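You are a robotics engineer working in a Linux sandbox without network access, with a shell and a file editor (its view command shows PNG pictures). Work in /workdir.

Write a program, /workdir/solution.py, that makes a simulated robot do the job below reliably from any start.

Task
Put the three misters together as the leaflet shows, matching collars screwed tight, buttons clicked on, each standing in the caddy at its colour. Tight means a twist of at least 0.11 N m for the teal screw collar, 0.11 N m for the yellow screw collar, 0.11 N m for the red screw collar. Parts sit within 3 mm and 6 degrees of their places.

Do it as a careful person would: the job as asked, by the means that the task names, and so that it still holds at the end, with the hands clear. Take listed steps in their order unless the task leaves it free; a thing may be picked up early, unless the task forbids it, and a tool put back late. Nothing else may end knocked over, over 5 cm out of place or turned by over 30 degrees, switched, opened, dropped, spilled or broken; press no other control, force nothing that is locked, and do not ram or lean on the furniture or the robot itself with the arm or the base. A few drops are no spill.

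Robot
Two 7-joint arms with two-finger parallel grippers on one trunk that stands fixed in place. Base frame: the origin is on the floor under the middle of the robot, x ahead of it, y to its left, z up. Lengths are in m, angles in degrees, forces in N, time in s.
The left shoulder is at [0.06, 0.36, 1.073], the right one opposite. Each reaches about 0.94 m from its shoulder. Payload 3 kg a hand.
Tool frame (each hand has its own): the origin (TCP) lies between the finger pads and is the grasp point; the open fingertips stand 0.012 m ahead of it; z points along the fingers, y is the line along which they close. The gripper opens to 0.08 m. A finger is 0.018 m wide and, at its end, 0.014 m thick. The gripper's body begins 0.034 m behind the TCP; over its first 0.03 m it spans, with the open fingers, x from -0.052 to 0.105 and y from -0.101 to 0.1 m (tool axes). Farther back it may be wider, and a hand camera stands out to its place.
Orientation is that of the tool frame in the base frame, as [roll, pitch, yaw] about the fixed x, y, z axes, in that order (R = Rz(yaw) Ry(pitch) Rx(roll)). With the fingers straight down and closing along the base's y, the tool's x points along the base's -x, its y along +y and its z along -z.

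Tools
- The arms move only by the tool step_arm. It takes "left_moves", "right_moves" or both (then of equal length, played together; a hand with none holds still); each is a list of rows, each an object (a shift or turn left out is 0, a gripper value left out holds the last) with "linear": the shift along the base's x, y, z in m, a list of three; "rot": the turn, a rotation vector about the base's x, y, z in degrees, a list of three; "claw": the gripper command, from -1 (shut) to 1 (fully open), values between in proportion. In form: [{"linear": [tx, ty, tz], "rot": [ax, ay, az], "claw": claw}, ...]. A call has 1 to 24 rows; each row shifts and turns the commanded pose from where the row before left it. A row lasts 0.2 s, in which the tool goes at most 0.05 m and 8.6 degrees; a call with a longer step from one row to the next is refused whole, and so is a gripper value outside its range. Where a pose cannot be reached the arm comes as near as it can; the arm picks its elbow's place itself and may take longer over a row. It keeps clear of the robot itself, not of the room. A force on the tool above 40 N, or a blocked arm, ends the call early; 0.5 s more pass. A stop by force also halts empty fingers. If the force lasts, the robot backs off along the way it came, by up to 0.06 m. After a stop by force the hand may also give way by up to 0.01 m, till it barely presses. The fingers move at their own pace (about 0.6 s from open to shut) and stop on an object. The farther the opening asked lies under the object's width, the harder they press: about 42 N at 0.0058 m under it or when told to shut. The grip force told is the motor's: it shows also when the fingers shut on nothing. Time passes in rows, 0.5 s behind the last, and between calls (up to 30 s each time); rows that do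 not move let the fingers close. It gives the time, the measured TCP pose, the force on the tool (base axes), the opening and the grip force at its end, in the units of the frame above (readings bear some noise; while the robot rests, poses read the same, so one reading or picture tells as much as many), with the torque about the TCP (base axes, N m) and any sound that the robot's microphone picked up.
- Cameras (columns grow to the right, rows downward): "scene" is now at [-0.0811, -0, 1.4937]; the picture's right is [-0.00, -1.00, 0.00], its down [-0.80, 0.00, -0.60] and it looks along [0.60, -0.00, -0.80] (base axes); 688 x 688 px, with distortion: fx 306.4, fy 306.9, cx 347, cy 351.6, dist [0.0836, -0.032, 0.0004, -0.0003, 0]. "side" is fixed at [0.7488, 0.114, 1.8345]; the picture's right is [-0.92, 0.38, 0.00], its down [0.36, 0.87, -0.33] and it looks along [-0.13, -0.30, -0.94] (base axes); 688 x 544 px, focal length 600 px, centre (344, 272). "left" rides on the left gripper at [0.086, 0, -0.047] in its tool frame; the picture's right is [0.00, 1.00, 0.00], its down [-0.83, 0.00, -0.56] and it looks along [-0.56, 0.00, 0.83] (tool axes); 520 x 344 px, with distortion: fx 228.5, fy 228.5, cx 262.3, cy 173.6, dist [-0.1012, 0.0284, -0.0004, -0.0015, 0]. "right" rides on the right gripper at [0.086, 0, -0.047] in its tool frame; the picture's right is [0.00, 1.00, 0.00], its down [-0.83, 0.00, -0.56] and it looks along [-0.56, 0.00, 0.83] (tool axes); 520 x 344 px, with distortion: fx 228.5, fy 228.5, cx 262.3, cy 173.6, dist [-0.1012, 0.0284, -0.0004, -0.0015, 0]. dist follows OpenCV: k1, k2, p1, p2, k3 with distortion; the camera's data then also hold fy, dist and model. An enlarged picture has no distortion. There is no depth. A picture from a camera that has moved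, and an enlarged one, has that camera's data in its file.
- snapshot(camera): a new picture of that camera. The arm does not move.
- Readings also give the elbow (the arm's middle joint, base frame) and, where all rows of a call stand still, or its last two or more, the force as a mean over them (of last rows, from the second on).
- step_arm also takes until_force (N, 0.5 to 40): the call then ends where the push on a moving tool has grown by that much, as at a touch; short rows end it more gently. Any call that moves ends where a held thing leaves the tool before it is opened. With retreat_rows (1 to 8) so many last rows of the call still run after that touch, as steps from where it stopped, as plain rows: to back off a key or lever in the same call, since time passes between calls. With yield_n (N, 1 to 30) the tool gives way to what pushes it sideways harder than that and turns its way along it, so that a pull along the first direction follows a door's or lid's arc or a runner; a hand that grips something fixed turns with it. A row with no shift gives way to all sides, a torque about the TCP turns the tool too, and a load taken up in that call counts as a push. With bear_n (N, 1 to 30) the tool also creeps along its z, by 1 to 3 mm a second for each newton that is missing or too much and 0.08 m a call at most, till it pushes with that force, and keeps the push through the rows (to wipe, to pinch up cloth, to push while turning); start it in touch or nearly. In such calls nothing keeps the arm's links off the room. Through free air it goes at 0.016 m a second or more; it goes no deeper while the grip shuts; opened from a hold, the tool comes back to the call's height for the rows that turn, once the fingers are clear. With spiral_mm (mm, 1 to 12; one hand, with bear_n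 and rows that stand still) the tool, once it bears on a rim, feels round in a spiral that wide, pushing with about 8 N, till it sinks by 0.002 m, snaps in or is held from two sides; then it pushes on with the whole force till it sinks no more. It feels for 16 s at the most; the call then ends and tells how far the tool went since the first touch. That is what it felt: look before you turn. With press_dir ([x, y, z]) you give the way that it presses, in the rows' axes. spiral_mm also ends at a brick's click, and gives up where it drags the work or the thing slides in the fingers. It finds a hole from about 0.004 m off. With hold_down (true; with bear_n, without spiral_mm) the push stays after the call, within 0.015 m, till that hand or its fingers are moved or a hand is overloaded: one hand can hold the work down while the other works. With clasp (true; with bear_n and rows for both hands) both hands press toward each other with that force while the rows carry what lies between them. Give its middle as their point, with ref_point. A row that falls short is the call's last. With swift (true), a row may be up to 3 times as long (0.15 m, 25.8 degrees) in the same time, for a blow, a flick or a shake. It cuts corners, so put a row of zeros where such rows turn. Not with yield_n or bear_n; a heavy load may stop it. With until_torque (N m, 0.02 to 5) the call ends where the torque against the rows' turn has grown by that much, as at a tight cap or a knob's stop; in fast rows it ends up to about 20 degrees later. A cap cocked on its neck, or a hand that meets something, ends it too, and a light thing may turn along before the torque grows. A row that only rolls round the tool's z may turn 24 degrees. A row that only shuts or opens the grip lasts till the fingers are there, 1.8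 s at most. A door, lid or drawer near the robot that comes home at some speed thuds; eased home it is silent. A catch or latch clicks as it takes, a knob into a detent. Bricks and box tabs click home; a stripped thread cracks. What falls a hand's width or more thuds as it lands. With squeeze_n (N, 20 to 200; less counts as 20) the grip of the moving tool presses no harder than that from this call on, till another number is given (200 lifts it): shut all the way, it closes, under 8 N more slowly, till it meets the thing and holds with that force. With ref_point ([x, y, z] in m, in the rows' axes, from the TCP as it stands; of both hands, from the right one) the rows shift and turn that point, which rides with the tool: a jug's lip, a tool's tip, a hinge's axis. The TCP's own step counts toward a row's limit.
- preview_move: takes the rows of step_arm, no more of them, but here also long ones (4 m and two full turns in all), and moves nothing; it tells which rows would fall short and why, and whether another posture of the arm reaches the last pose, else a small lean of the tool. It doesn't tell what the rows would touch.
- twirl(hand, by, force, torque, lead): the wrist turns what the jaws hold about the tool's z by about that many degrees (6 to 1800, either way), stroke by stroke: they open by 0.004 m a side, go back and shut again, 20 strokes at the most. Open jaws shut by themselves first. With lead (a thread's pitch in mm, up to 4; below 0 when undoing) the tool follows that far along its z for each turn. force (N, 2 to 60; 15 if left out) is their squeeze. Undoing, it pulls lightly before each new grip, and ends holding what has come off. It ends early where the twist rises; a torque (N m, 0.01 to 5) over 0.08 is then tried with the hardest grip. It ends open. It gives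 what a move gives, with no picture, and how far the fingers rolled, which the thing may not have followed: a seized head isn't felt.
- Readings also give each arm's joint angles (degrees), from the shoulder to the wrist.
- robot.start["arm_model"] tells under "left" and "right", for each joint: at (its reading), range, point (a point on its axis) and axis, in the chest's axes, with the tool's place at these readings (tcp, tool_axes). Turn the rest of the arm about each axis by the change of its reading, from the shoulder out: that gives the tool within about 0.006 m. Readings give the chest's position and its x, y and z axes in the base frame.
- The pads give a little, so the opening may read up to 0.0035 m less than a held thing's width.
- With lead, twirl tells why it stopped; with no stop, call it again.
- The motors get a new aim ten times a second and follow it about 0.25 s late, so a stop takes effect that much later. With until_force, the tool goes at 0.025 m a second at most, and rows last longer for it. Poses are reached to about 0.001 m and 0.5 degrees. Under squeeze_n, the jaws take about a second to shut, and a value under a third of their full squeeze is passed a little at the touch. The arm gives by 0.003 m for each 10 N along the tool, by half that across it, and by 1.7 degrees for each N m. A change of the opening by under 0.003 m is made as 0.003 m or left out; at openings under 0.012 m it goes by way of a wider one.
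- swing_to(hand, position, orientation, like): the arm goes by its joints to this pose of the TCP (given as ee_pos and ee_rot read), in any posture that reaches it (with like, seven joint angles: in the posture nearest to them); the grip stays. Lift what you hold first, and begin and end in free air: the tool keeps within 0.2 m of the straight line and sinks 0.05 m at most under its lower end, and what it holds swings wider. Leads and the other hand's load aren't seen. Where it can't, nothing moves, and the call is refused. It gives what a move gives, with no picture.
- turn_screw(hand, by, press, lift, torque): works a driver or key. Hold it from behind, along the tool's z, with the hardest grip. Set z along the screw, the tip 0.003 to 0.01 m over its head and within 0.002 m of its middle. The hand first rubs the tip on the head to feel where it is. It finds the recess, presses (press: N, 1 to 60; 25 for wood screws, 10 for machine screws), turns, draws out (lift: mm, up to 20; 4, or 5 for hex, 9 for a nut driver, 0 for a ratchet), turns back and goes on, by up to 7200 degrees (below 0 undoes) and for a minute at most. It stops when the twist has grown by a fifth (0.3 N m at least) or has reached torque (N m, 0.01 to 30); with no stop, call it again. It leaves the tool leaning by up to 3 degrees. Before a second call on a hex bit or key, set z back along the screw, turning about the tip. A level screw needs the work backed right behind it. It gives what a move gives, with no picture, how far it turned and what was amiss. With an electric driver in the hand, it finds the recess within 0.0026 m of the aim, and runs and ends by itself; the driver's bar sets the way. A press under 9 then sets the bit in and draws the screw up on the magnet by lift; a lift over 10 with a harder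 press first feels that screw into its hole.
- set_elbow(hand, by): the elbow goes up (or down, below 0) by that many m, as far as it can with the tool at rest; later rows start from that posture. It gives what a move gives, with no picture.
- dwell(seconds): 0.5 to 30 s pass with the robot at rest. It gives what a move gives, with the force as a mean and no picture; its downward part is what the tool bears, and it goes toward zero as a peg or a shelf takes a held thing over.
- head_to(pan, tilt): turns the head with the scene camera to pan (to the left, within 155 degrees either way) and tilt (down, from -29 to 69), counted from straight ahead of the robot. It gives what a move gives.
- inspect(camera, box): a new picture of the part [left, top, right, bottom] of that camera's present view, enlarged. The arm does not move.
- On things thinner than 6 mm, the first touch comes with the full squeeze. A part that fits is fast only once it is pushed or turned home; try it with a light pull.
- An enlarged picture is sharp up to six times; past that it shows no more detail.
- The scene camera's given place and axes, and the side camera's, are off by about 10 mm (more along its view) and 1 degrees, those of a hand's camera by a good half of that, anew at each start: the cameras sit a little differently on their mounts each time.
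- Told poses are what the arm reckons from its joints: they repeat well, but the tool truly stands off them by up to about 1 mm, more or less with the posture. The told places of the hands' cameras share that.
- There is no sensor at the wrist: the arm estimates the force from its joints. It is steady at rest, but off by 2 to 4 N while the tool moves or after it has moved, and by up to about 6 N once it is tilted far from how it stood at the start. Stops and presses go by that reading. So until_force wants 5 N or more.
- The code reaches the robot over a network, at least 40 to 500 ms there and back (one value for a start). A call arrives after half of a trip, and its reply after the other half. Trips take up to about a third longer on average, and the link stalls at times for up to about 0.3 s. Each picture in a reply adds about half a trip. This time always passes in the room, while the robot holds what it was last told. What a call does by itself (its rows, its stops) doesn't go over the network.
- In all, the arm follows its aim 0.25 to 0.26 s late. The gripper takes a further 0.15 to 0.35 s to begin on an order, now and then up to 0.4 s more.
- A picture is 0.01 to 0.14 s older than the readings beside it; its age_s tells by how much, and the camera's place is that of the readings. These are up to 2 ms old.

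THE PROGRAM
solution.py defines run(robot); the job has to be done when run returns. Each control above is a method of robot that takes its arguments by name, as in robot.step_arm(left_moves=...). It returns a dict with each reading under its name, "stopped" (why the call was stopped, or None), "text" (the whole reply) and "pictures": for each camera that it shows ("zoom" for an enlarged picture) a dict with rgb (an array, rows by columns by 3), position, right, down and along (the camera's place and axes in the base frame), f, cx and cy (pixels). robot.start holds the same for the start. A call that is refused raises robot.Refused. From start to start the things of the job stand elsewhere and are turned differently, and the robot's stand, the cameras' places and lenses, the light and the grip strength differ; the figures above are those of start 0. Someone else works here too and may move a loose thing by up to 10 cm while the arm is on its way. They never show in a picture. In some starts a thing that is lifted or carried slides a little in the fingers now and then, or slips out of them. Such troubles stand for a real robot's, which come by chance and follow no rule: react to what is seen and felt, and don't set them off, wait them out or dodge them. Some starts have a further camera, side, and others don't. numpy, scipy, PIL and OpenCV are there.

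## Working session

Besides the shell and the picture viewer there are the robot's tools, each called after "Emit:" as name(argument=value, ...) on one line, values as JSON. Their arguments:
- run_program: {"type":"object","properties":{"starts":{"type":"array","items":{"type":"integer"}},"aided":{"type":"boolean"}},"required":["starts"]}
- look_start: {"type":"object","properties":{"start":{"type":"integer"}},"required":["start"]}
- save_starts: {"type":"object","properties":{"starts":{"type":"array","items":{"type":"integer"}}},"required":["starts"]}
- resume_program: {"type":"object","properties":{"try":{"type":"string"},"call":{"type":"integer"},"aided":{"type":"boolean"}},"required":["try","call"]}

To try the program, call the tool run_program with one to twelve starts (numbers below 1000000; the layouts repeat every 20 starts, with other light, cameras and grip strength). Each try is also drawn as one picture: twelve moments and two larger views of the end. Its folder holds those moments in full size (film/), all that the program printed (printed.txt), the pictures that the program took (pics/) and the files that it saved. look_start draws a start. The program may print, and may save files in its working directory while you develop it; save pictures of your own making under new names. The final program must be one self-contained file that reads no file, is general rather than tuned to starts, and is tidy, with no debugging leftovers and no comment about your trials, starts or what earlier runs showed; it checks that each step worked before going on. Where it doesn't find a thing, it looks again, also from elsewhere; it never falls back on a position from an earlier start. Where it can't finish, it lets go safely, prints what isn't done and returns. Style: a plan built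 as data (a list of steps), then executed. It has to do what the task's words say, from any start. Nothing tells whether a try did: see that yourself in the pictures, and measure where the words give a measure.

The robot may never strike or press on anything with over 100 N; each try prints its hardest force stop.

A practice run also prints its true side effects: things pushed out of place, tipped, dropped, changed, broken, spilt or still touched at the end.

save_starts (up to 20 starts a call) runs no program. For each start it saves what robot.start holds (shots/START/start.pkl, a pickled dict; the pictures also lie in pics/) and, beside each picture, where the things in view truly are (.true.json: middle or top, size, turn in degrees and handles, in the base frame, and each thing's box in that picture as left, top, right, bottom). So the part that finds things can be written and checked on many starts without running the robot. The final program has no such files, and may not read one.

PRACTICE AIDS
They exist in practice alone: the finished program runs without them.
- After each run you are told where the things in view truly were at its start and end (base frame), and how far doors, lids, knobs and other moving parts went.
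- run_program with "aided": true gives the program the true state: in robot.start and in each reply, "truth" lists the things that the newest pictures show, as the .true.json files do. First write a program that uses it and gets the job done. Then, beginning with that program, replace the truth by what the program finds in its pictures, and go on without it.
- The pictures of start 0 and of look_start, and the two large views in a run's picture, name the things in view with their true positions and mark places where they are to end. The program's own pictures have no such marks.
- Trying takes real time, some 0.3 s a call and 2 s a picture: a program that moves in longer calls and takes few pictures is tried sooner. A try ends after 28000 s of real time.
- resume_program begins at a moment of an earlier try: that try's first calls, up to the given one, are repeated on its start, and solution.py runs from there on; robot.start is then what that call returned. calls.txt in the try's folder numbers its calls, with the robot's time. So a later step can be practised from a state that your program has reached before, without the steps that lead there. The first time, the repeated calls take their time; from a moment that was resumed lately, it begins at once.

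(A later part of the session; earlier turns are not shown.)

```bash
cd /workdir && ls src tmp && wc -l src/* && cat src/a_base.py src/b_view.py src/c_fit.py
```

```text
src:
a_base.py
b_view.py
c_fit.py
d_find.py
e_room.py
f_arm.py
g_bench.py
h_job.py
i_job.py
j_plan.py

tmp:
a.png
b.png
bench0.pkl
bench1.pkl
bench10.pkl
bench11.pkl
bench12.pkl
bench13.pkl
bench14.pkl
bench15.pkl
bench16.pkl
bench17.pkl
bench18.pkl
bench19.pkl
bench2.pkl
bench3.pkl
bench4.pkl
bench5.pkl
bench6.pkl
bench7.pkl
bench8.pkl
bench9.pkl
build.sh
cal.py
calib.pkl
dbg.py
dim.py
e1.py
e2.py
e3.py
e4.py
ed.py
fing.png
g3.py
g4.py
hand.png
head.py
lay.png
lay.py
m1.py
m1.txt
m2.py
m2.txt
mock.py
mock_0.txt
mock_10.txt
mock_15.txt
mock_5.txt
mont.py
off.py
off2.py
plot.py
scene0.png
scene1.png
scene2.png
scene3.png
scene4.png
showlog.py
sl.py
src_020
t1.py
t10.py
t11.py
t12.py
t2.py
t3.py
t3b.py
t4.py
t5.py
t6.py
t7.py
t8.py
t9.py
x0.npy
  122 src/a_base.py
  115 src/b_view.py
  184 src/c_fit.py
  171 src/d_find.py
  124 src/e_room.py
  154 src/f_arm.py
  279 src/g_bench.py
  283 src/h_job.py
  294 src/i_job.py
   57 src/j_plan.py
 1783 total
"""Assemble three misters in their caddy: bottles, pumps, screw collars, buttons.

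The two hand cameras survey the table and are calibrated on the caddy. The job is a
list of steps. Each step looks at its part and at the place where it goes, chooses an
arm and a way to hold the hand that clears everything else, and checks the result by
sight, by the height of the touch, by the twist or by the click.
"""
import copy
import itertools
from contextlib import contextmanager, suppress
from dataclasses import dataclass

import cv2
import numpy as np
from scipy.optimize import least_squares
from scipy.spatial.transform import Rotation

MM = 0.001
UP = np.array([0.0, 0.0, 1.0])
COLOURS = ("teal", "yellow", "red")

# The workplace and the kit, in metres.
TABLE = 0.800
AREA = ((0.22, 1.06), (-0.50, 0.42))
CADDY_SIZE = (0.1954, 0.0756, 0.032)
CADDY_FLOOR = TABLE + 0.008
HOLE_RADIUS, HOLE_PITCH, HOLE_BACK, DAB_FRONT = 0.021, 0.065, 0.008, 0.032
STAND_SIZE = (0.152, 0.064, 0.100)
STAND_TOP_WIDTH, PUMP_PITCH = 0.044, 0.045
LEAFLET_SIZE = (0.420, 0.195, 0.265)
LEAFLET_LEAN, LEAFLET_BORDER, LEAFLET_VOTES = 0.575, 0.014, 25

# How the work is done.
ATTEMPTS = 4
GOOD_FIT = 0.55             # share of a model's outline that has to lie on edges
FAIR_FIT = 0.45             # the same for a part of a mister, which others partly hide
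FULL_STRETCH = 0.714        # from shoulder to wrist
LOOK_RISE = 0.045           # the hand looks from this far above a grip
AWKWARD = 6.0               # a grip that costs more is avoided
TILTS = (0, -7, 7, -14, 14, -20, 20)
STEEP_TILTS = (*TILTS, 25, -30, -40, -45, -50)
THREAD_TURN = 820           # degrees; the bottle turns along once its collar is down
SCREW_PRESS = 14            # N
TIGHT = 0.18                # N m: the 0.11 asked, and a margin for the noise of the readings

# Where each hand takes its pictures of the table: TCP, heading, tilt.
SURVEY = {
    "right": ((0.48, -0.40, 1.15, 20, 0), (0.52, -0.46, 1.15, 25, 0), (0.54, -0.34, 1.16, 15, 0),
              (0.62, -0.28, 1.15, 60, -10), (0.66, -0.12, 1.14, 110, -15), (0.62, -0.02, 1.13, 0, -10),
              (0.60, 0.00, 1.13, -60, -10), (0.50, -0.06, 1.15, 0, -30)),
    "left": ((0.50, 0.22, 1.14, -30, -10), (0.60, 0.14, 1.13, -110, -10), (0.65, 0.07, 1.13, -50, -15),
             (0.56, 0.08, 1.13, 55, -10), (0.54, 0.06, 1.15, -10, -32)),
}


class Trouble(Exception):
    """A step did not go as it should."""


def unit(v):
    return v / np.maximum(np.linalg.norm(v, axis=-1, keepdims=True), 1e-12)


def turn(vector):
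    """The rotation matrix of a rotation vector in degrees."""
    return Rotation.from_rotvec(np.array(vector, float), degrees=True).as_matrix()


def turn_between(start, end):
    return Rotation.from_matrix(end @ start.T).as_rotvec(degrees=True)


def wrap(angle):
    return (angle + 180.0) % 360.0 - 180.0


def bearing(v):
    return np.degrees(np.arctan2(v[1], v[0]))


def level(angle):
    """The level unit vector with this bearing."""
    return np.array([np.cos(np.radians(angle)), np.sin(np.radians(angle)), 0.0])


def at_height(point, z):
    return np.array([point[0], point[1], z])


def apart(a, b):
    """The level distance between two points."""
    return float(np.hypot(a[0] - b[0], a[1] - b[1]))


def attitude(heading, tilt=0.0):
    """Tool axes with the camera looking along heading and the fingers tilted that way from down."""
    return turn([0, 0, heading]) @ turn([0, -tilt, 0]) @ np.diag([-1.0, 1.0, -1.0])


@dataclass(frozen=True)
class Pose:
    """A pose of the tool whose fingers close along a level line. The heading is not wrapped."""
    tcp: np.ndarray
    heading: float
    tilt: float = 0.0

    @property
    def axes(self):
        return attitude(self.heading, self.tilt)

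    def shifted(self, shift):
        return Pose(self.tcp + shift, self.heading, self.tilt)

    def above(self, z):
        return Pose(at_height(self.tcp, max(z, self.tcp[2])), self.heading, self.tilt)

    def towards(self, goal, stride, swing):
        """The poses on the straight way to goal, in steps of at most stride and swing."""
        turns = np.array([goal.heading - self.heading, goal.tilt - self.tilt])
        count = int(max(np.linalg.norm(goal.tcp - self.tcp) / stride, np.linalg.norm(turns) / swing)) + 1
        return [Pose(self.tcp + k * (goal.tcp - self.tcp), *((self.heading, self.tilt) + k * turns))
                for k in np.arange(1, count + 1) / count]


# ---------------------------------------------------------------------------- pictures

class Camera:
    """A hand camera: its place on the tool, the correction of that place, and its white."""

    def __init__(self, picture, tcp, axes):
        self.picture = picture
        self.place = axes.T @ (np.array(picture["position"]) - tcp)
        told = axes.T @ np.array([picture[k] for k in ("right", "down", "along")]).T
        self.axes = Rotation.from_matrix(told).as_matrix()
        self.correction, self.calibrated = np.zeros(6), False
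        self.white = np.full(3, 180.0)

    def mount(self, correction=None):
        correction = self.correction if correction is None else correction
        return self.place + correction[:3], turn(correction[3:]) @ self.axes


class View:
    """A picture together with the pose of the hand that took it."""

    def __init__(self, picture, camera, tcp, axes, opening):
        self.rgb = np.ascontiguousarray(picture["rgb"])
        self.camera, self.tcp, self.axes, self.opening = camera, tcp, axes, opening
        self.focal = np.array([picture["f"], picture.get("fy", picture["f"])], float)
        self.centre = np.array([picture["cx"], picture["cy"]], float) - 0.5
        dist = picture.get("dist")
        self.dist = np.zeros(5) if dist is None else np.array(dist, float)
        self.smooth = cv2.GaussianBlur(self.rgb.astype(np.float32), (0, 0), 0.8)
        self.light = cv2.GaussianBlur((self.rgb.astype(np.float32) / 255) ** 2.2, (0, 0), 0.8)
        self.open = np.ones(self.rgb.shape[:2], np.float32)
        for side in (-1, 1):
            corners = [(x, side * (opening / 2 + y), z)
                       for z, half, outer in ((0.0125, 0.009, 0.015), (-0.03, 0.011, 0.032))
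                       for x in (-half, half) for y in (0, outer)]
            self.cover(tcp + np.array(corners) @ axes.T)

    def copy(self):
        """The same picture, in which other things can be marked as hidden."""
        twin = copy.copy(self)
        twin.open = self.open.copy()
        return twin

    def pose(self, correction=None):
        place, axes = self.camera.mount(correction)
        return self.tcp + self.axes @ place, self.axes @ axes

    @property
    def eye(self):
        return self.pose()[0]

    def project(self, points, correction=None):
        eye, axes = self.pose(correction)
        local = (points - eye) @ axes
        depth = np.maximum(local[..., 2], 1e-4)
        x, y = local[..., 0] / depth, local[..., 1] / depth
        k1, k2, p1, p2, _ = self.dist
        r2 = np.minimum(x * x + y * y, 4.0)
        gain = 1 + k1 * r2 + k2 * r2 * r2
        bent = np.stack([x * gain + 2 * p1 * x * y + p2 * (r2 + 2 * x * x),
                         y * gain + p1 * (r2 + 2 * y * y) + 2 * p2 * x * y], -1)
        return np.clip(self.centre + self.focal * bent, -2e4, 2e4)

    def rays(self, pixels):
        flat = (pixels - self.centre) / self.focal
        flat = cv2.undistortPointsIter(flat[:, None], np.eye(3), self.dist, None, None,
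                                       (cv2.TERM_CRITERIA_COUNT, 20, 0))[:, 0]
        return unit(np.c_[flat, np.ones(len(flat))] @ self.pose()[1].T)

    def scale(self, point):
        """Pixels per metre at that point."""
        eye, axes = self.pose()
        return self.focal[0] / max((point - eye) @ axes[:, 2], 0.02)

    def cover(self, points):
        """Mark what lies behind the convex hull of these points as hidden."""
        hull = cv2.convexHull(np.round(self.project(points)).astype(np.int32))
        cv2.fillConvexPoly(self.open, hull, 0.0)
        cv2.polylines(self.open, [hull], True, 0.0, 7)

    def classes(self):
        """For each kind of surface, how much each pixel looks like it (0 to 1)."""
        rgb = self.smooth / self.camera.white.astype(np.float32)
        hue, saturation, value = cv2.split(cv2.cvtColor(rgb, cv2.COLOR_RGB2HSV))
        return {name: (ramp(np.abs(wrap(hue - middle)), *width) * band(saturation, *sat)
                       * band(value, *val)).astype(np.float32)
                for name, (middle, width, sat, val) in SURFACES.items()}


# Hue with its spread, and the soft limits of saturation and of brightness against the table.
SURFACES = {
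    "teal": (193, (26, 15), (0.15, 0.28, 2, 3), (0.05, 0.12, 2, 3)),
    "yellow": (42, (13, 9), (0.42, 0.55, 2, 3), (0.2, 0.32, 2, 3)),
    "red": (356, (20, 13), (0.25, 0.4, 2, 3), (0.08, 0.18, 2, 3)),
    "wood": (31, (14, 8), (0.18, 0.28, 0.5, 0.6), (0.45, 0.65, 2, 3)),
    "dark": (0, (400, 200), (-2, -1, 0.2, 0.3), (-2, -1, 0.4, 0.55)),
    "pale": (0, (400, 200), (-2, -1, 0.15, 0.25), (0.4, 0.55, 9, 10)),
}


def ramp(value, zero, one):
    return np.clip((value - zero) / (one - zero), 0, 1)


def band(value, low_zero, low_one, high_one, high_zero):
    return ramp(value, low_zero, low_one) * ramp(value, high_zero, high_one)


def sample(image, pixels):
    pixels = np.asarray(pixels, np.float32)
    grid = pixels if pixels.ndim == 3 else pixels[None]
    values = cv2.remap(image, grid[..., 0], grid[..., 1], cv2.INTER_LINEAR)
    return values if pixels.ndim == 3 else values[0]


# ---------------------------------------------------------------------------- outlines

def circle(radius, z, count):
    angle = np.linspace(0, 2 * np.pi, count, endpoint=False)
    return np.c_[radius * np.cos(angle), radius * np.sin(angle), np.full(count, z)]


@dataclass(frozen=True)
class Shape:
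    """A round part: (radius, height) pairs in mm from the foot up, and rims seen on its top.

    A shape that is cut goes on below its lowest pair, so no edge shows there.
    """
    profile: tuple
    rims: tuple = ()
    cut: bool = False

    @property
    def height(self):
        return self.profile[-1][1] * MM

    @property
    def radius(self):
        return max(r for r, _ in self.profile) * MM

    def rings(self):
        return np.array([circle(r * MM, z * MM, 48) for r, z in self.profile])

    def mask(self, view, foot, axes):
        mask = np.zeros(view.open.shape, np.float32)
        rings = np.round(view.project(foot + self.rings() @ axes.T) * 16).astype(np.int32)
        for pair in zip(rings, rings[1:]):
            cv2.fillConvexPoly(mask, cv2.convexHull(np.vstack(pair)), 1.0, shift=4)
        return mask

    def outline(self, view, foot, axes):
        """Points and tangents of the edges that show in the view, in the part's own frame."""
        eye = (view.eye - foot) @ axes
        points = [np.vstack([circle(r * MM, z * MM, int(4 * r) + 6) for r, z in self.profile[self.cut:]])]
        tangents = [np.cross(UP, points[0])]
        profile = np.array(self.profile) * MM
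        for (r0, z0), (r1, z1) in zip(profile, profile[1:]):
            if z1 - z0 < 2 * MM:
                continue
            slope = (r1 - r0) / (z1 - z0)
            cosine = (r0 + slope * (eye[2] - z0)) / max(np.hypot(*eye[:2]), 1e-6)
            for side in (-1, 1) if abs(cosine) < 1 else ():
                out = level(bearing(eye) + side * np.degrees(np.arccos(cosine)))
                z = np.linspace(z0, z1, min(int((z1 - z0) / MM / 1.2) + 2, 24))[1:-1, None]
                points.append((r0 + slope * (z - z0)) * out + z * UP)
                tangents.append(np.tile(slope * out + UP, (len(z), 1)))
        points, tangents = np.vstack(points), unit(np.vstack(tangents))
        pixels, normals = image_edges(view, foot + points @ axes.T, tangents @ axes.T)
        mask = self.mask(view, foot, axes)
        free = np.minimum(sample(mask, pixels + 1.6 * normals), sample(mask, pixels - 1.6 * normals))
        points, tangents = points[free < 0.3], tangents[free < 0.3]
        for r, z in self.rims:
            rim = circle(r * MM, z * MM, int(4 * r) + 6)
            points, tangents = np.vstack([points, rim]), np.vstack([tangents, unit(np.cross(UP, rim))])
        return points, tangents


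def raised(profile, by):
    return tuple((r, z + by) for r, z in profile)


SHOULDER = ((20.0, 73.4), (17.5, 79.0), (11.0, 84.0))
STEM = ((6.0, 14.5), (5.1, 15.8), (2.5, 15.8), (2.5, 22.5), (1.55, 23.9))
BOTTLE = Shape(((19.0, 0), (20.0, 1.0), *SHOULDER, (11.0, 99.0)))
NECK = Shape(((20.0, 45.0), *SHOULDER, (11.0, 99.0)), cut=True)
PUMP = Shape(((10.5, 0), (10.5, 2.0), (6.0, 2.0), *STEM))
WHOLE_PUMP = Shape(((1.5, -90.0), (1.5, -28.0), (5.5, -24.0), (5.5, 0), *PUMP.profile))
COLLAR = Shape(((14.5, 0), (14.5, 15.5), (13.0, 17.0)), rims=((7.0, 17.0),))
BUTTON = Shape(((7.95, 0), (7.95, 14.6), (7.35, 15.2)))


def capped(pump_height):
    """A collar with the stem of a pump whose flange lies this far above the collar's foot."""
    return Shape((*COLLAR.profile, (6.0, 17.0), *raised(STEM, pump_height / MM)))


CAPPED = capped(0.012)
MISTER = Shape((*BOTTLE.profile[:-1], (11.0, 87.0), *raised(CAPPED.profile, 87.0)))
SHOULDERS = Shape((NECK.profile[0], *MISTER.profile[2:]), cut=True)


def image_edges(view, points, tangents, correction=None):
    pixels = view.project(points, correction)
    along = unit(view.project(points + 0.2 * MM * tangents, correction) - pixels)
    return pixels, np.c_[along[:, 1], -along[:, 0]]


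def best_shift(view, pixels, normals, reach):
    """The shift of an outline in the picture that lays it on the most edges."""
    step = max(reach / 14, 1.0)
    image = cv2.GaussianBlur(view.smooth, (0, 0), 0.7 * step)
    span = np.arange(-reach, reach + 0.01, step)
    shifts = np.array([s for s in itertools.product(span, span) if np.hypot(*s) <= reach + 0.01])
    spots = pixels + shifts[:, None]
    change = np.linalg.norm(sample(image, spots + step * normals)
                            - sample(image, spots - step * normals), axis=2)
    score = (change / (change + 25) * sample(view.open, spots)).mean(1)
    return shifts[score.argmax()], step


def nearest_edges(view, pixels, normals, reach):
    """How far along each normal the clearest nearby edge lies, and how much it counts."""
    span = np.arange(-reach - 1, reach + 1.1, 0.5)
    values = sample(view.light, pixels[:, None] + span[:, None] * normals[:, None])
    change = np.linalg.norm(values[:, 2:] - values[:, :-2], axis=2)
    contrast = 116 * change[:, 1:-1] / (values[:, 2:-2].mean(2) + 0.01) ** 0.55
    span = span[1:-1]
    peak = (change[:, 1:-1] >= change[:, :-2]) & (change[:, 1:-1] > change[:, 2:])
    near = 1 - 0.5 * (span[1:-1] / reach) ** 2
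    index = (contrast * peak * near).argmax(1)
    rows = np.arange(len(index))
    before, top, after = (change[rows, index + k] for k in range(3))
    fine = 0.25 * (before - after) / np.minimum(before - 2 * top + after, -1e-6)
    weight = ramp(contrast[rows, index], 1.5, 6.0) * peak[rows, index]
    return span[index + 1] + np.clip(fine, -0.5, 0.5), weight


def align(views, outline, pose, start, spread, reach, correction=lambda x: None):
    """Fit the numbers x so that a model's edges lie on the pictures' edges.

    outline(view, x) gives edges in the model's frame, pose(x) that frame. The fit stays
    within about spread of start and looks for the model up to reach (m) away. Returns x
    and the share of the visible outline that has found an edge.
    """
    def shown(view, x):
        origin, axes = pose(x)
        points, tangents = outline(view, x)
        pixels, normals = image_edges(view, origin + points @ axes.T, tangents @ axes.T, correction(x))
        seen = sample(view.open, pixels) > 0.99
        return points[seen], pixels[seen], normals[seen]

    def misfit(x, pairs, scale):
        origin, axes = pose(x)
        gaps = [((view.project(origin + points @ axes.T, correction(x)) - goals) * normals).sum(1)
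                * weight / scale for view, points, goals, normals, weight in pairs]
        gaps = np.concatenate(gaps)
        return np.r_[0.4 * np.sign(gaps) * np.sqrt(np.log1p(gaps ** 2)), (x - start) / spread]

    start, spread = np.array(start, float), np.array(spread, float)
    x, window, share = start, None, 0.0
    for _ in range(6):
        pairs, steps, found = [], [], []
        for view in views:
            points, pixels, normals = shown(view, x)
            if len(points) < 12:
                continue
            if window is None:
                shift, step = best_shift(view, pixels, normals, reach * view.scale(pose(x)[0]))
                pixels = pixels + shift
                steps.append(step)
            offset, weight = nearest_edges(view, pixels, normals, window or 1.5 * step + 1)
            pairs.append((view, points, pixels + offset[:, None] * normals, normals, weight))
            found.append(weight * (np.abs(offset) < 1.3))
        if not pairs:
            return x, 0.0
        share = float(np.concatenate(found).mean())
        if window is None:
            x = least_squares(misfit, x, args=(pairs, 3.0 * max(steps)), x_scale=spread).x
            x = least_squares(misfit, x, args=(pairs, max(steps)), x_scale=spread).x
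            window = 1.5 * max(steps) + 2
        else:
            x = least_squares(misfit, x, args=(pairs, window / 5), x_scale=spread).x
            window = max(0.6 * window, 2.5)
    return x, share


def fit_upright(view, shape, foot, reach, rise=0.1 * MM):
    """Where near foot the shape stands, and the share of its outline that agrees."""
    axes = np.eye(3)
    return align([view], lambda v, x: shape.outline(v, x, axes), lambda x: (x, axes),
                 foot, (reach, reach, rise), reach)


def paint_share(view, shape, foot, surface):
    """How much of the shape's place in the picture looks like that surface."""
    mask = shape.mask(view, foot, np.eye(3)) * view.open
    return float((view.classes()[surface] * mask).sum() / (mask.sum() + 1))
```

```bash
cd /workdir && cat src/d_find.py src/e_room.py
```

```text
# ---------------------------------------------------------------------------- finding things

class Chart:
    """Several pictures laid onto level planes over the table, to vote for where things are."""
    CELL = 2.5 * MM

    def __init__(self, views, area=AREA):
        self.views = views
        self.xs, self.ys = (np.arange(*span, self.CELL) for span in area)
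        self.grid = np.stack(np.meshgrid(self.xs, self.ys, [0.0], indexing="ij"), -1)[:, :, 0]
        self.classes = [view.classes() for view in views]
        self.planes = {}

    def plane(self, height):
        if height not in self.planes:
            points = self.grid + (TABLE + height) * UP
            self.planes[height] = []
            for view in self.views:
                pixels = view.project(points).astype(np.float32)
                steep = unit(view.eye - points)[..., 2].astype(np.float32)
                self.planes[height].append((pixels, sample(view.open, pixels) * ramp(steep, 0.35, 0.7)))
        return self.planes[height]

    def layer(self, name, height):
        """How much each cell looks like that surface at that height over the table."""
        plane = self.plane(height)
        votes = sum(sample(c[name], pixels) * weight for c, (pixels, weight) in zip(self.classes, plane))
        return votes / (sum(weight for _, weight in plane) + 0.05)

    def patch(self, size, heading=0.0):
        """Coordinates along and across heading of a square patch of cells."""
        span = np.arange(-round(size / self.CELL), round(size / self.CELL) + 1) * self.CELL
        x, y = np.meshgrid(span, span, indexing="ij")
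        c, s, _ = level(heading)
        return x * c + y * s, y * c - x * s

    def mean(self, layer, inside):
        kernel = inside.astype(np.float32)
        return cv2.filter2D(layer, -1, kernel / kernel.sum(), borderType=cv2.BORDER_CONSTANT)

    def ring(self, layer, inner, outer):
        radius = np.hypot(*self.patch(outer))
        return self.mean(layer, (radius >= inner) & (radius <= outer))

    def peaks(self, score, count, gap=0.02):
        score, found = score.copy(), []
        for _ in range(count):
            i, j = np.unravel_index(score.argmax(), score.shape)
            found.append((float(score[i, j]), at_height(self.grid[i, j], TABLE)))
            score[np.linalg.norm(self.grid - self.grid[i, j], axis=2) < gap] = -9
        return found

    def value(self, layer, point):
        cell = (np.array(point[:2]) - (self.xs[0], self.ys[0])) / self.CELL
        return float(sample(layer, [cell[::-1]])[0])

    def caddy(self):
        """The likeliest caddy: its score, its middle hole and its heading."""
        wood, best = self.layer("wood", CADDY_SIZE[2]), []
        for heading in range(0, 360, 6):
            u, v = self.patch(0.125, heading)
            rim = np.maximum(np.abs(u) - CADDY_SIZE[0] / 2, np.abs(v + HOLE_BACK) - CADDY_SIZE[1] / 2)
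            hole = np.min([np.hypot(u - k * HOLE_PITCH, v) for k in (-1, 0, 1)], 0)
            score = (self.mean(wood, (rim < -4 * MM) & (hole > HOLE_RADIUS + 3 * MM))
                     - self.mean(wood, hole < HOLE_RADIUS - 4 * MM)
                     - 0.5 * self.mean(wood, (rim > 6 * MM) & (rim < 20 * MM)))
            best.append((*self.peaks(score, 1)[0], heading))
        return max(best, key=lambda b: b[0])

    def stand(self):
        """The likeliest drying stand: its score, its middle and its heading."""
        wood, best = self.layer("wood", STAND_SIZE[2]), []
        for heading in range(0, 180, 3):
            u, v = self.patch(0.1, heading)
            rim = np.maximum(np.abs(u) - STAND_SIZE[0] / 2, np.abs(v) - STAND_TOP_WIDTH / 2)
            hole = np.min([np.hypot(u - k * PUMP_PITCH, v) for k in (-1, 0, 1)], 0)
            score = (self.mean(wood, (rim < -2 * MM) & (hole > 13 * MM))
                     - 0.5 * self.mean(wood, hole < 7 * MM)
                     - 0.5 * self.mean(wood, (rim > 2 * MM) & (rim < 12 * MM)))
            best.append((*self.peaks(score, 1)[0], heading))
        return max(best, key=lambda b: b[0])

    def likeness(self, kind, colour):
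        """For each cell, how much it looks as if such a part stood there."""
        if kind == "bottle":
            layers = [(self.layer(colour, h), r * MM) for h, r in ((0.005, 20), (0.04, 20), (0.07, 20), (0.095, 11))]
            cores = [self.ring(layer, 0, r - 3 * MM) for layer, r in layers]
            rims = [self.ring(layer, r + 3 * MM, r + 12 * MM) for layer, r in layers]
            return 0.5 * (np.min(cores, 0) + np.mean(cores, 0)) - np.mean(rims, 0)
        if kind == "collar":
            paint = self.layer(colour, 0.012)
            return (self.ring(paint, 7 * MM, 13 * MM) - self.ring(paint, 20 * MM, 27 * MM)
                    - 0.5 * self.ring(self.layer(colour, 0.06), 0, 10 * MM))
        dark = self.layer("dark", 0.008)
        return (self.ring(dark, 0, 6 * MM) - self.ring(dark, 13 * MM, 19 * MM)
                - 0.5 * (1 - self.ring(self.layer("pale", 0.0), 14 * MM, 22 * MM)))

    def dabs(self, middle, heading):
        """The heading that has the paint dabs in front, and their colours from left to right."""
        paint = {c: self.ring(self.layer(c, CADDY_SIZE[2]), 0, 8 * MM) for c in COLOURS}

        def fit(choice):
            along, back = level(choice[0]), level(choice[0] + 90)
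            return sum(self.value(paint[c], middle + k * HOLE_PITCH * along - DAB_FRONT * back)
                       for k, c in zip((-1, 0, 1), choice[1]))
        return max(itertools.product((heading, heading + 180), itertools.permutations(COLOURS)), key=fit)


@dataclass
class Caddy:
    middle: np.ndarray
    heading: float
    colours: tuple

    def hole(self, colour):
        shift = (self.colours.index(colour) - 1) * HOLE_PITCH * level(self.heading)
        return at_height(self.middle + shift, CADDY_FLOOR)

    @property
    def numbers(self):
        return np.r_[self.middle[:2], self.heading]

    @property
    def points(self):
        origin, axes = self.pose(self.numbers)
        return origin + self.outline(None, None)[0] @ axes.T

    def place(self, numbers):
        self.middle, self.heading = at_height(numbers, TABLE), float(numbers[2])

    @staticmethod
    def pose(numbers):
        return at_height(numbers, TABLE + CADDY_SIZE[2]), turn([0, 0, numbers[2]])

    @staticmethod
    def outline(view, numbers):
        """The rims of the holes and the border of the top."""
        ring = circle(HOLE_RADIUS, 0, 36)
        points = [ring + (k * HOLE_PITCH, 0, 0) for k in (-1, 0, 1)]
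        tangents = [unit(np.cross(UP, ring))] * 3
        half = np.array([CADDY_SIZE[0], CADDY_SIZE[1], 0]) / 2
        corners = half * [(-1, -1, 0), (1, -1, 0), (1, 1, 0), (-1, 1, 0)] - (0, HOLE_BACK, 0)
        for a, b in zip(corners, np.roll(corners, -1, 0)):
            points.append(np.linspace(a, b, int(np.linalg.norm(b - a) / 0.008))[1:-1])
            tangents.append(np.tile(unit(b - a), (len(points[-1]), 1)))
        return np.vstack(points), np.vstack(tangents)


def measure_white(views):
    """The colour of the bare table in these pictures."""
    grid = np.stack(np.meshgrid(*(np.arange(*span, 0.01) for span in AREA), [TABLE]), -1)[:, :, 0]
    found = []
    for view in views:
        pixels = view.project(grid)
        found.append(sample(view.smooth, pixels)[sample(view.open, pixels) > 0.9])
    rgb = np.vstack(found)
    rgb = rgb[np.ptp(rgb, axis=1) < 0.3 * rgb.max(1)]
    return np.median(rgb[rgb.mean(1) > 0.75 * np.percentile(rgb.mean(1), 85)], 0)


def calibrate(views, caddy, reach):
    """Correct one camera's place so that all its pictures agree on the caddy."""
    camera = views[0].camera
    spread = [0.01, 0.01, 5] + [0.005] * 3 + [0.7] * 3
    x, share = align(views, Caddy.outline, Caddy.pose, np.r_[caddy.numbers, camera.correction],
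                     spread, reach, correction=lambda x: x[3:])
    camera.correction = x[3:]
    caddy.place(x[:3])
    return share


# ---------------------------------------------------------------------------- obstacles

def feature_cloud(views):
    """Points over the table on which pairs of pictures agree."""
    sift, matcher = cv2.SIFT_create(contrastThreshold=0.02), cv2.BFMatcher()
    features = []
    for view in views:
        grey = cv2.cvtColor(view.rgb, cv2.COLOR_RGB2GRAY)
        keys, marks = sift.detectAndCompute(grey, (view.open > 0.5).astype(np.uint8))
        if len(keys) > 2:
            features.append((view.eye, view.rays(np.array([k.pt for k in keys]) - 0.25), marks))
    cloud = [np.zeros((0, 3))]
    for (eye_a, rays_a, marks_a), (eye_b, rays_b, marks_b) in itertools.combinations(features, 2):
        pairs = [(best.queryIdx, best.trainIdx) for best, second in matcher.knnMatch(marks_a, marks_b, 2)
                 if best.distance < 0.85 * second.distance]
        if not pairs:
            continue
        a, b = rays_a[[i for i, _ in pairs]], rays_b[[j for _, j in pairs]]
        cosine, base = (a * b).sum(1), eye_b - eye_a
        sine2 = np.maximum(1 - cosine ** 2, 1e-9)
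        reach_a = (a @ base - cosine * (b @ base)) / sine2
        reach_b = (cosine * (a @ base) - b @ base) / sine2
        on_a, on_b = eye_a + reach_a[:, None] * a, eye_b + reach_b[:, None] * b
        good = ((np.linalg.norm(on_a - on_b, axis=1) < 1.5 * MM) & (sine2 > 0.02)
                & (np.minimum(reach_a, reach_b) > 0.1) & (on_a[:, 2] > TABLE + 0.02))
        cloud.append((on_a + on_b)[good] / 2)
    return np.vstack(cloud)


def find_leaflet(cloud, caddy):
    """The middle of the leaning card's lower edge and its heading, from the print on its face."""
    width, _, height = LEAFLET_SIZE
    cloud = cloud[cloud[:, 2] < TABLE + height]
    best = (LEAFLET_VOTES, None, None, None)
    for heading in np.arange(-180, 0, 1.0):
        edge = cloud @ level(heading + 90) - (cloud[:, 2] - TABLE) * LEAFLET_LEAN
        on_face = np.abs(edge[:, None] - edge) < 0.005
        votes = on_face.sum(1)
        if len(votes) and votes.max() > best[0]:
            chosen = on_face[votes.argmax()]
            best = (votes.max(), heading, edge[chosen].mean(), cloud[chosen] @ level(heading))
    _, heading, edge, along = best
    if heading is None:
        return None
    along = along[(np.abs(along[:, None] - along) < 0.015).sum(1) >= 5]
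    if len(along) == 0:
        return None
    half = width / 2 - LEAFLET_BORDER
    beyond = np.median(along) > caddy @ level(heading)
    middle = np.percentile(along, 1) + half if beyond else np.percentile(along, 99) - half
    return at_height(middle * level(heading) + edge * level(heading + 90), TABLE), heading


@dataclass(frozen=True)
class Block:
    """An obstacle between two heights: a rectangle of these half sizes, grown by radius."""
    middle: np.ndarray
    top: float
    radius: float = 0.0
    half: tuple = (0.0, 0.0)
    heading: float = 0.0
    bottom: float = 0.0

    def beside(self, points):
        c, s, _ = level(self.heading)
        x, y = points[..., 0] - self.middle[0], points[..., 1] - self.middle[1]
        u, v = np.abs(x * c + y * s) - self.half[0], np.abs(y * c - x * s) - self.half[1]
        return np.hypot(np.maximum(u, 0), np.maximum(v, 0)) - self.radius

    def gap(self, points, slack):
        """The room at these points. Heights are well known, so room above counts threefold."""
        aside = np.maximum(self.beside(points), self.bottom - points[..., 2])
        return np.maximum(aside - slack, 3 * (points[..., 2] - self.top - slack))


def round_blocks(shape, foot):
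    return [Block(foot, foot[2] + max(z for r, z in shape.profile if r >= radius) * MM, radius * MM)
            for radius in {r for r, _ in shape.profile}]


def leaflet_blocks(edge, heading):
    """The easel: its foot, its leaning board in slices, and the struts behind the board."""
    width, depth, height = LEAFLET_SIZE

    def piece(front, back, low, high, inset=0.0):
        return Block(edge + (front + back) / 2 * level(heading + 90), TABLE + high, 0.002,
                     (width / 2 - inset, (back - front) / 2), heading, TABLE + low)

    blocks = [piece(0, depth, 0, 2 * MM)]
    for low, high in itertools.pairwise(np.linspace(0, height, 13)):
        blocks.append(piece(low * LEAFLET_LEAN, high * LEAFLET_LEAN, low - 0.012, high))
    for low, high in itertools.pairwise(np.linspace(0, 0.8 * height, 5)):
        blocks.append(piece(high * LEAFLET_LEAN, depth - 0.3 * low, 0, high, inset=0.05))
    return blocks


def least_gap(points, slack, blocks):
    """The least room along the last axis of points."""
    gaps = 3 * (points[..., 2] - TABLE - slack)
    low, high = points.reshape(-1, 3).min(0), points.reshape(-1, 3).max(0)
    for block in blocks:
        if block.beside((low + high) / 2) < apart(low, high) / 2 + 0.1 and block.top > low[2] - 0.03:
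            gaps = np.minimum(gaps, block.gap(points, slack))
    return gaps.min(-1)


def hand_points(opening):
    """Points on the hand in its tool frame, and the slack that each is to have."""
    def slab(x0, x1, y, z):
        return [(a, b, z) for a in np.linspace(x0, x1, int((x1 - x0) / 0.018) + 2)
                for b in np.linspace(-y, y, int(2 * y / 0.018) + 2)]

    fingers = [(x, side * (opening / 2 + y), z)
               for z, half, outer in ((0.0123, 0.009, 0.014), (0.0, 0.009, 0.018),
                                      (-0.012, 0.010, 0.022), (-0.023, 0.011, 0.027))
               for x in (-half, 0, half) for y in (0, outer) for side in (-1, 1)]
    body = [p for z, x in ((-0.034, 0.021), (-0.055, 0.025), (-0.075, 0.028), (-0.095, 0.031))
            for p in slab(-x, x, 0.101, z)]
    body += slab(-0.052, -0.03, 0.017, -0.044) + slab(-0.052, 0.084, 0.017, -0.07)
    body += [(x, y, z) for x, z in ((0.075, -0.052), (0.091, -0.041), (0.105, -0.061)) for y in (-0.013, 0.013)]
    body += [p for r, z in ((0.045, -0.104), (0.06, -0.14), (0.06, -0.19)) for p in circle(r, z, 14)]
    return np.array(fingers + body), np.r_[np.zeros(len(fingers)), np.full(len(body), 5 * MM)]
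```

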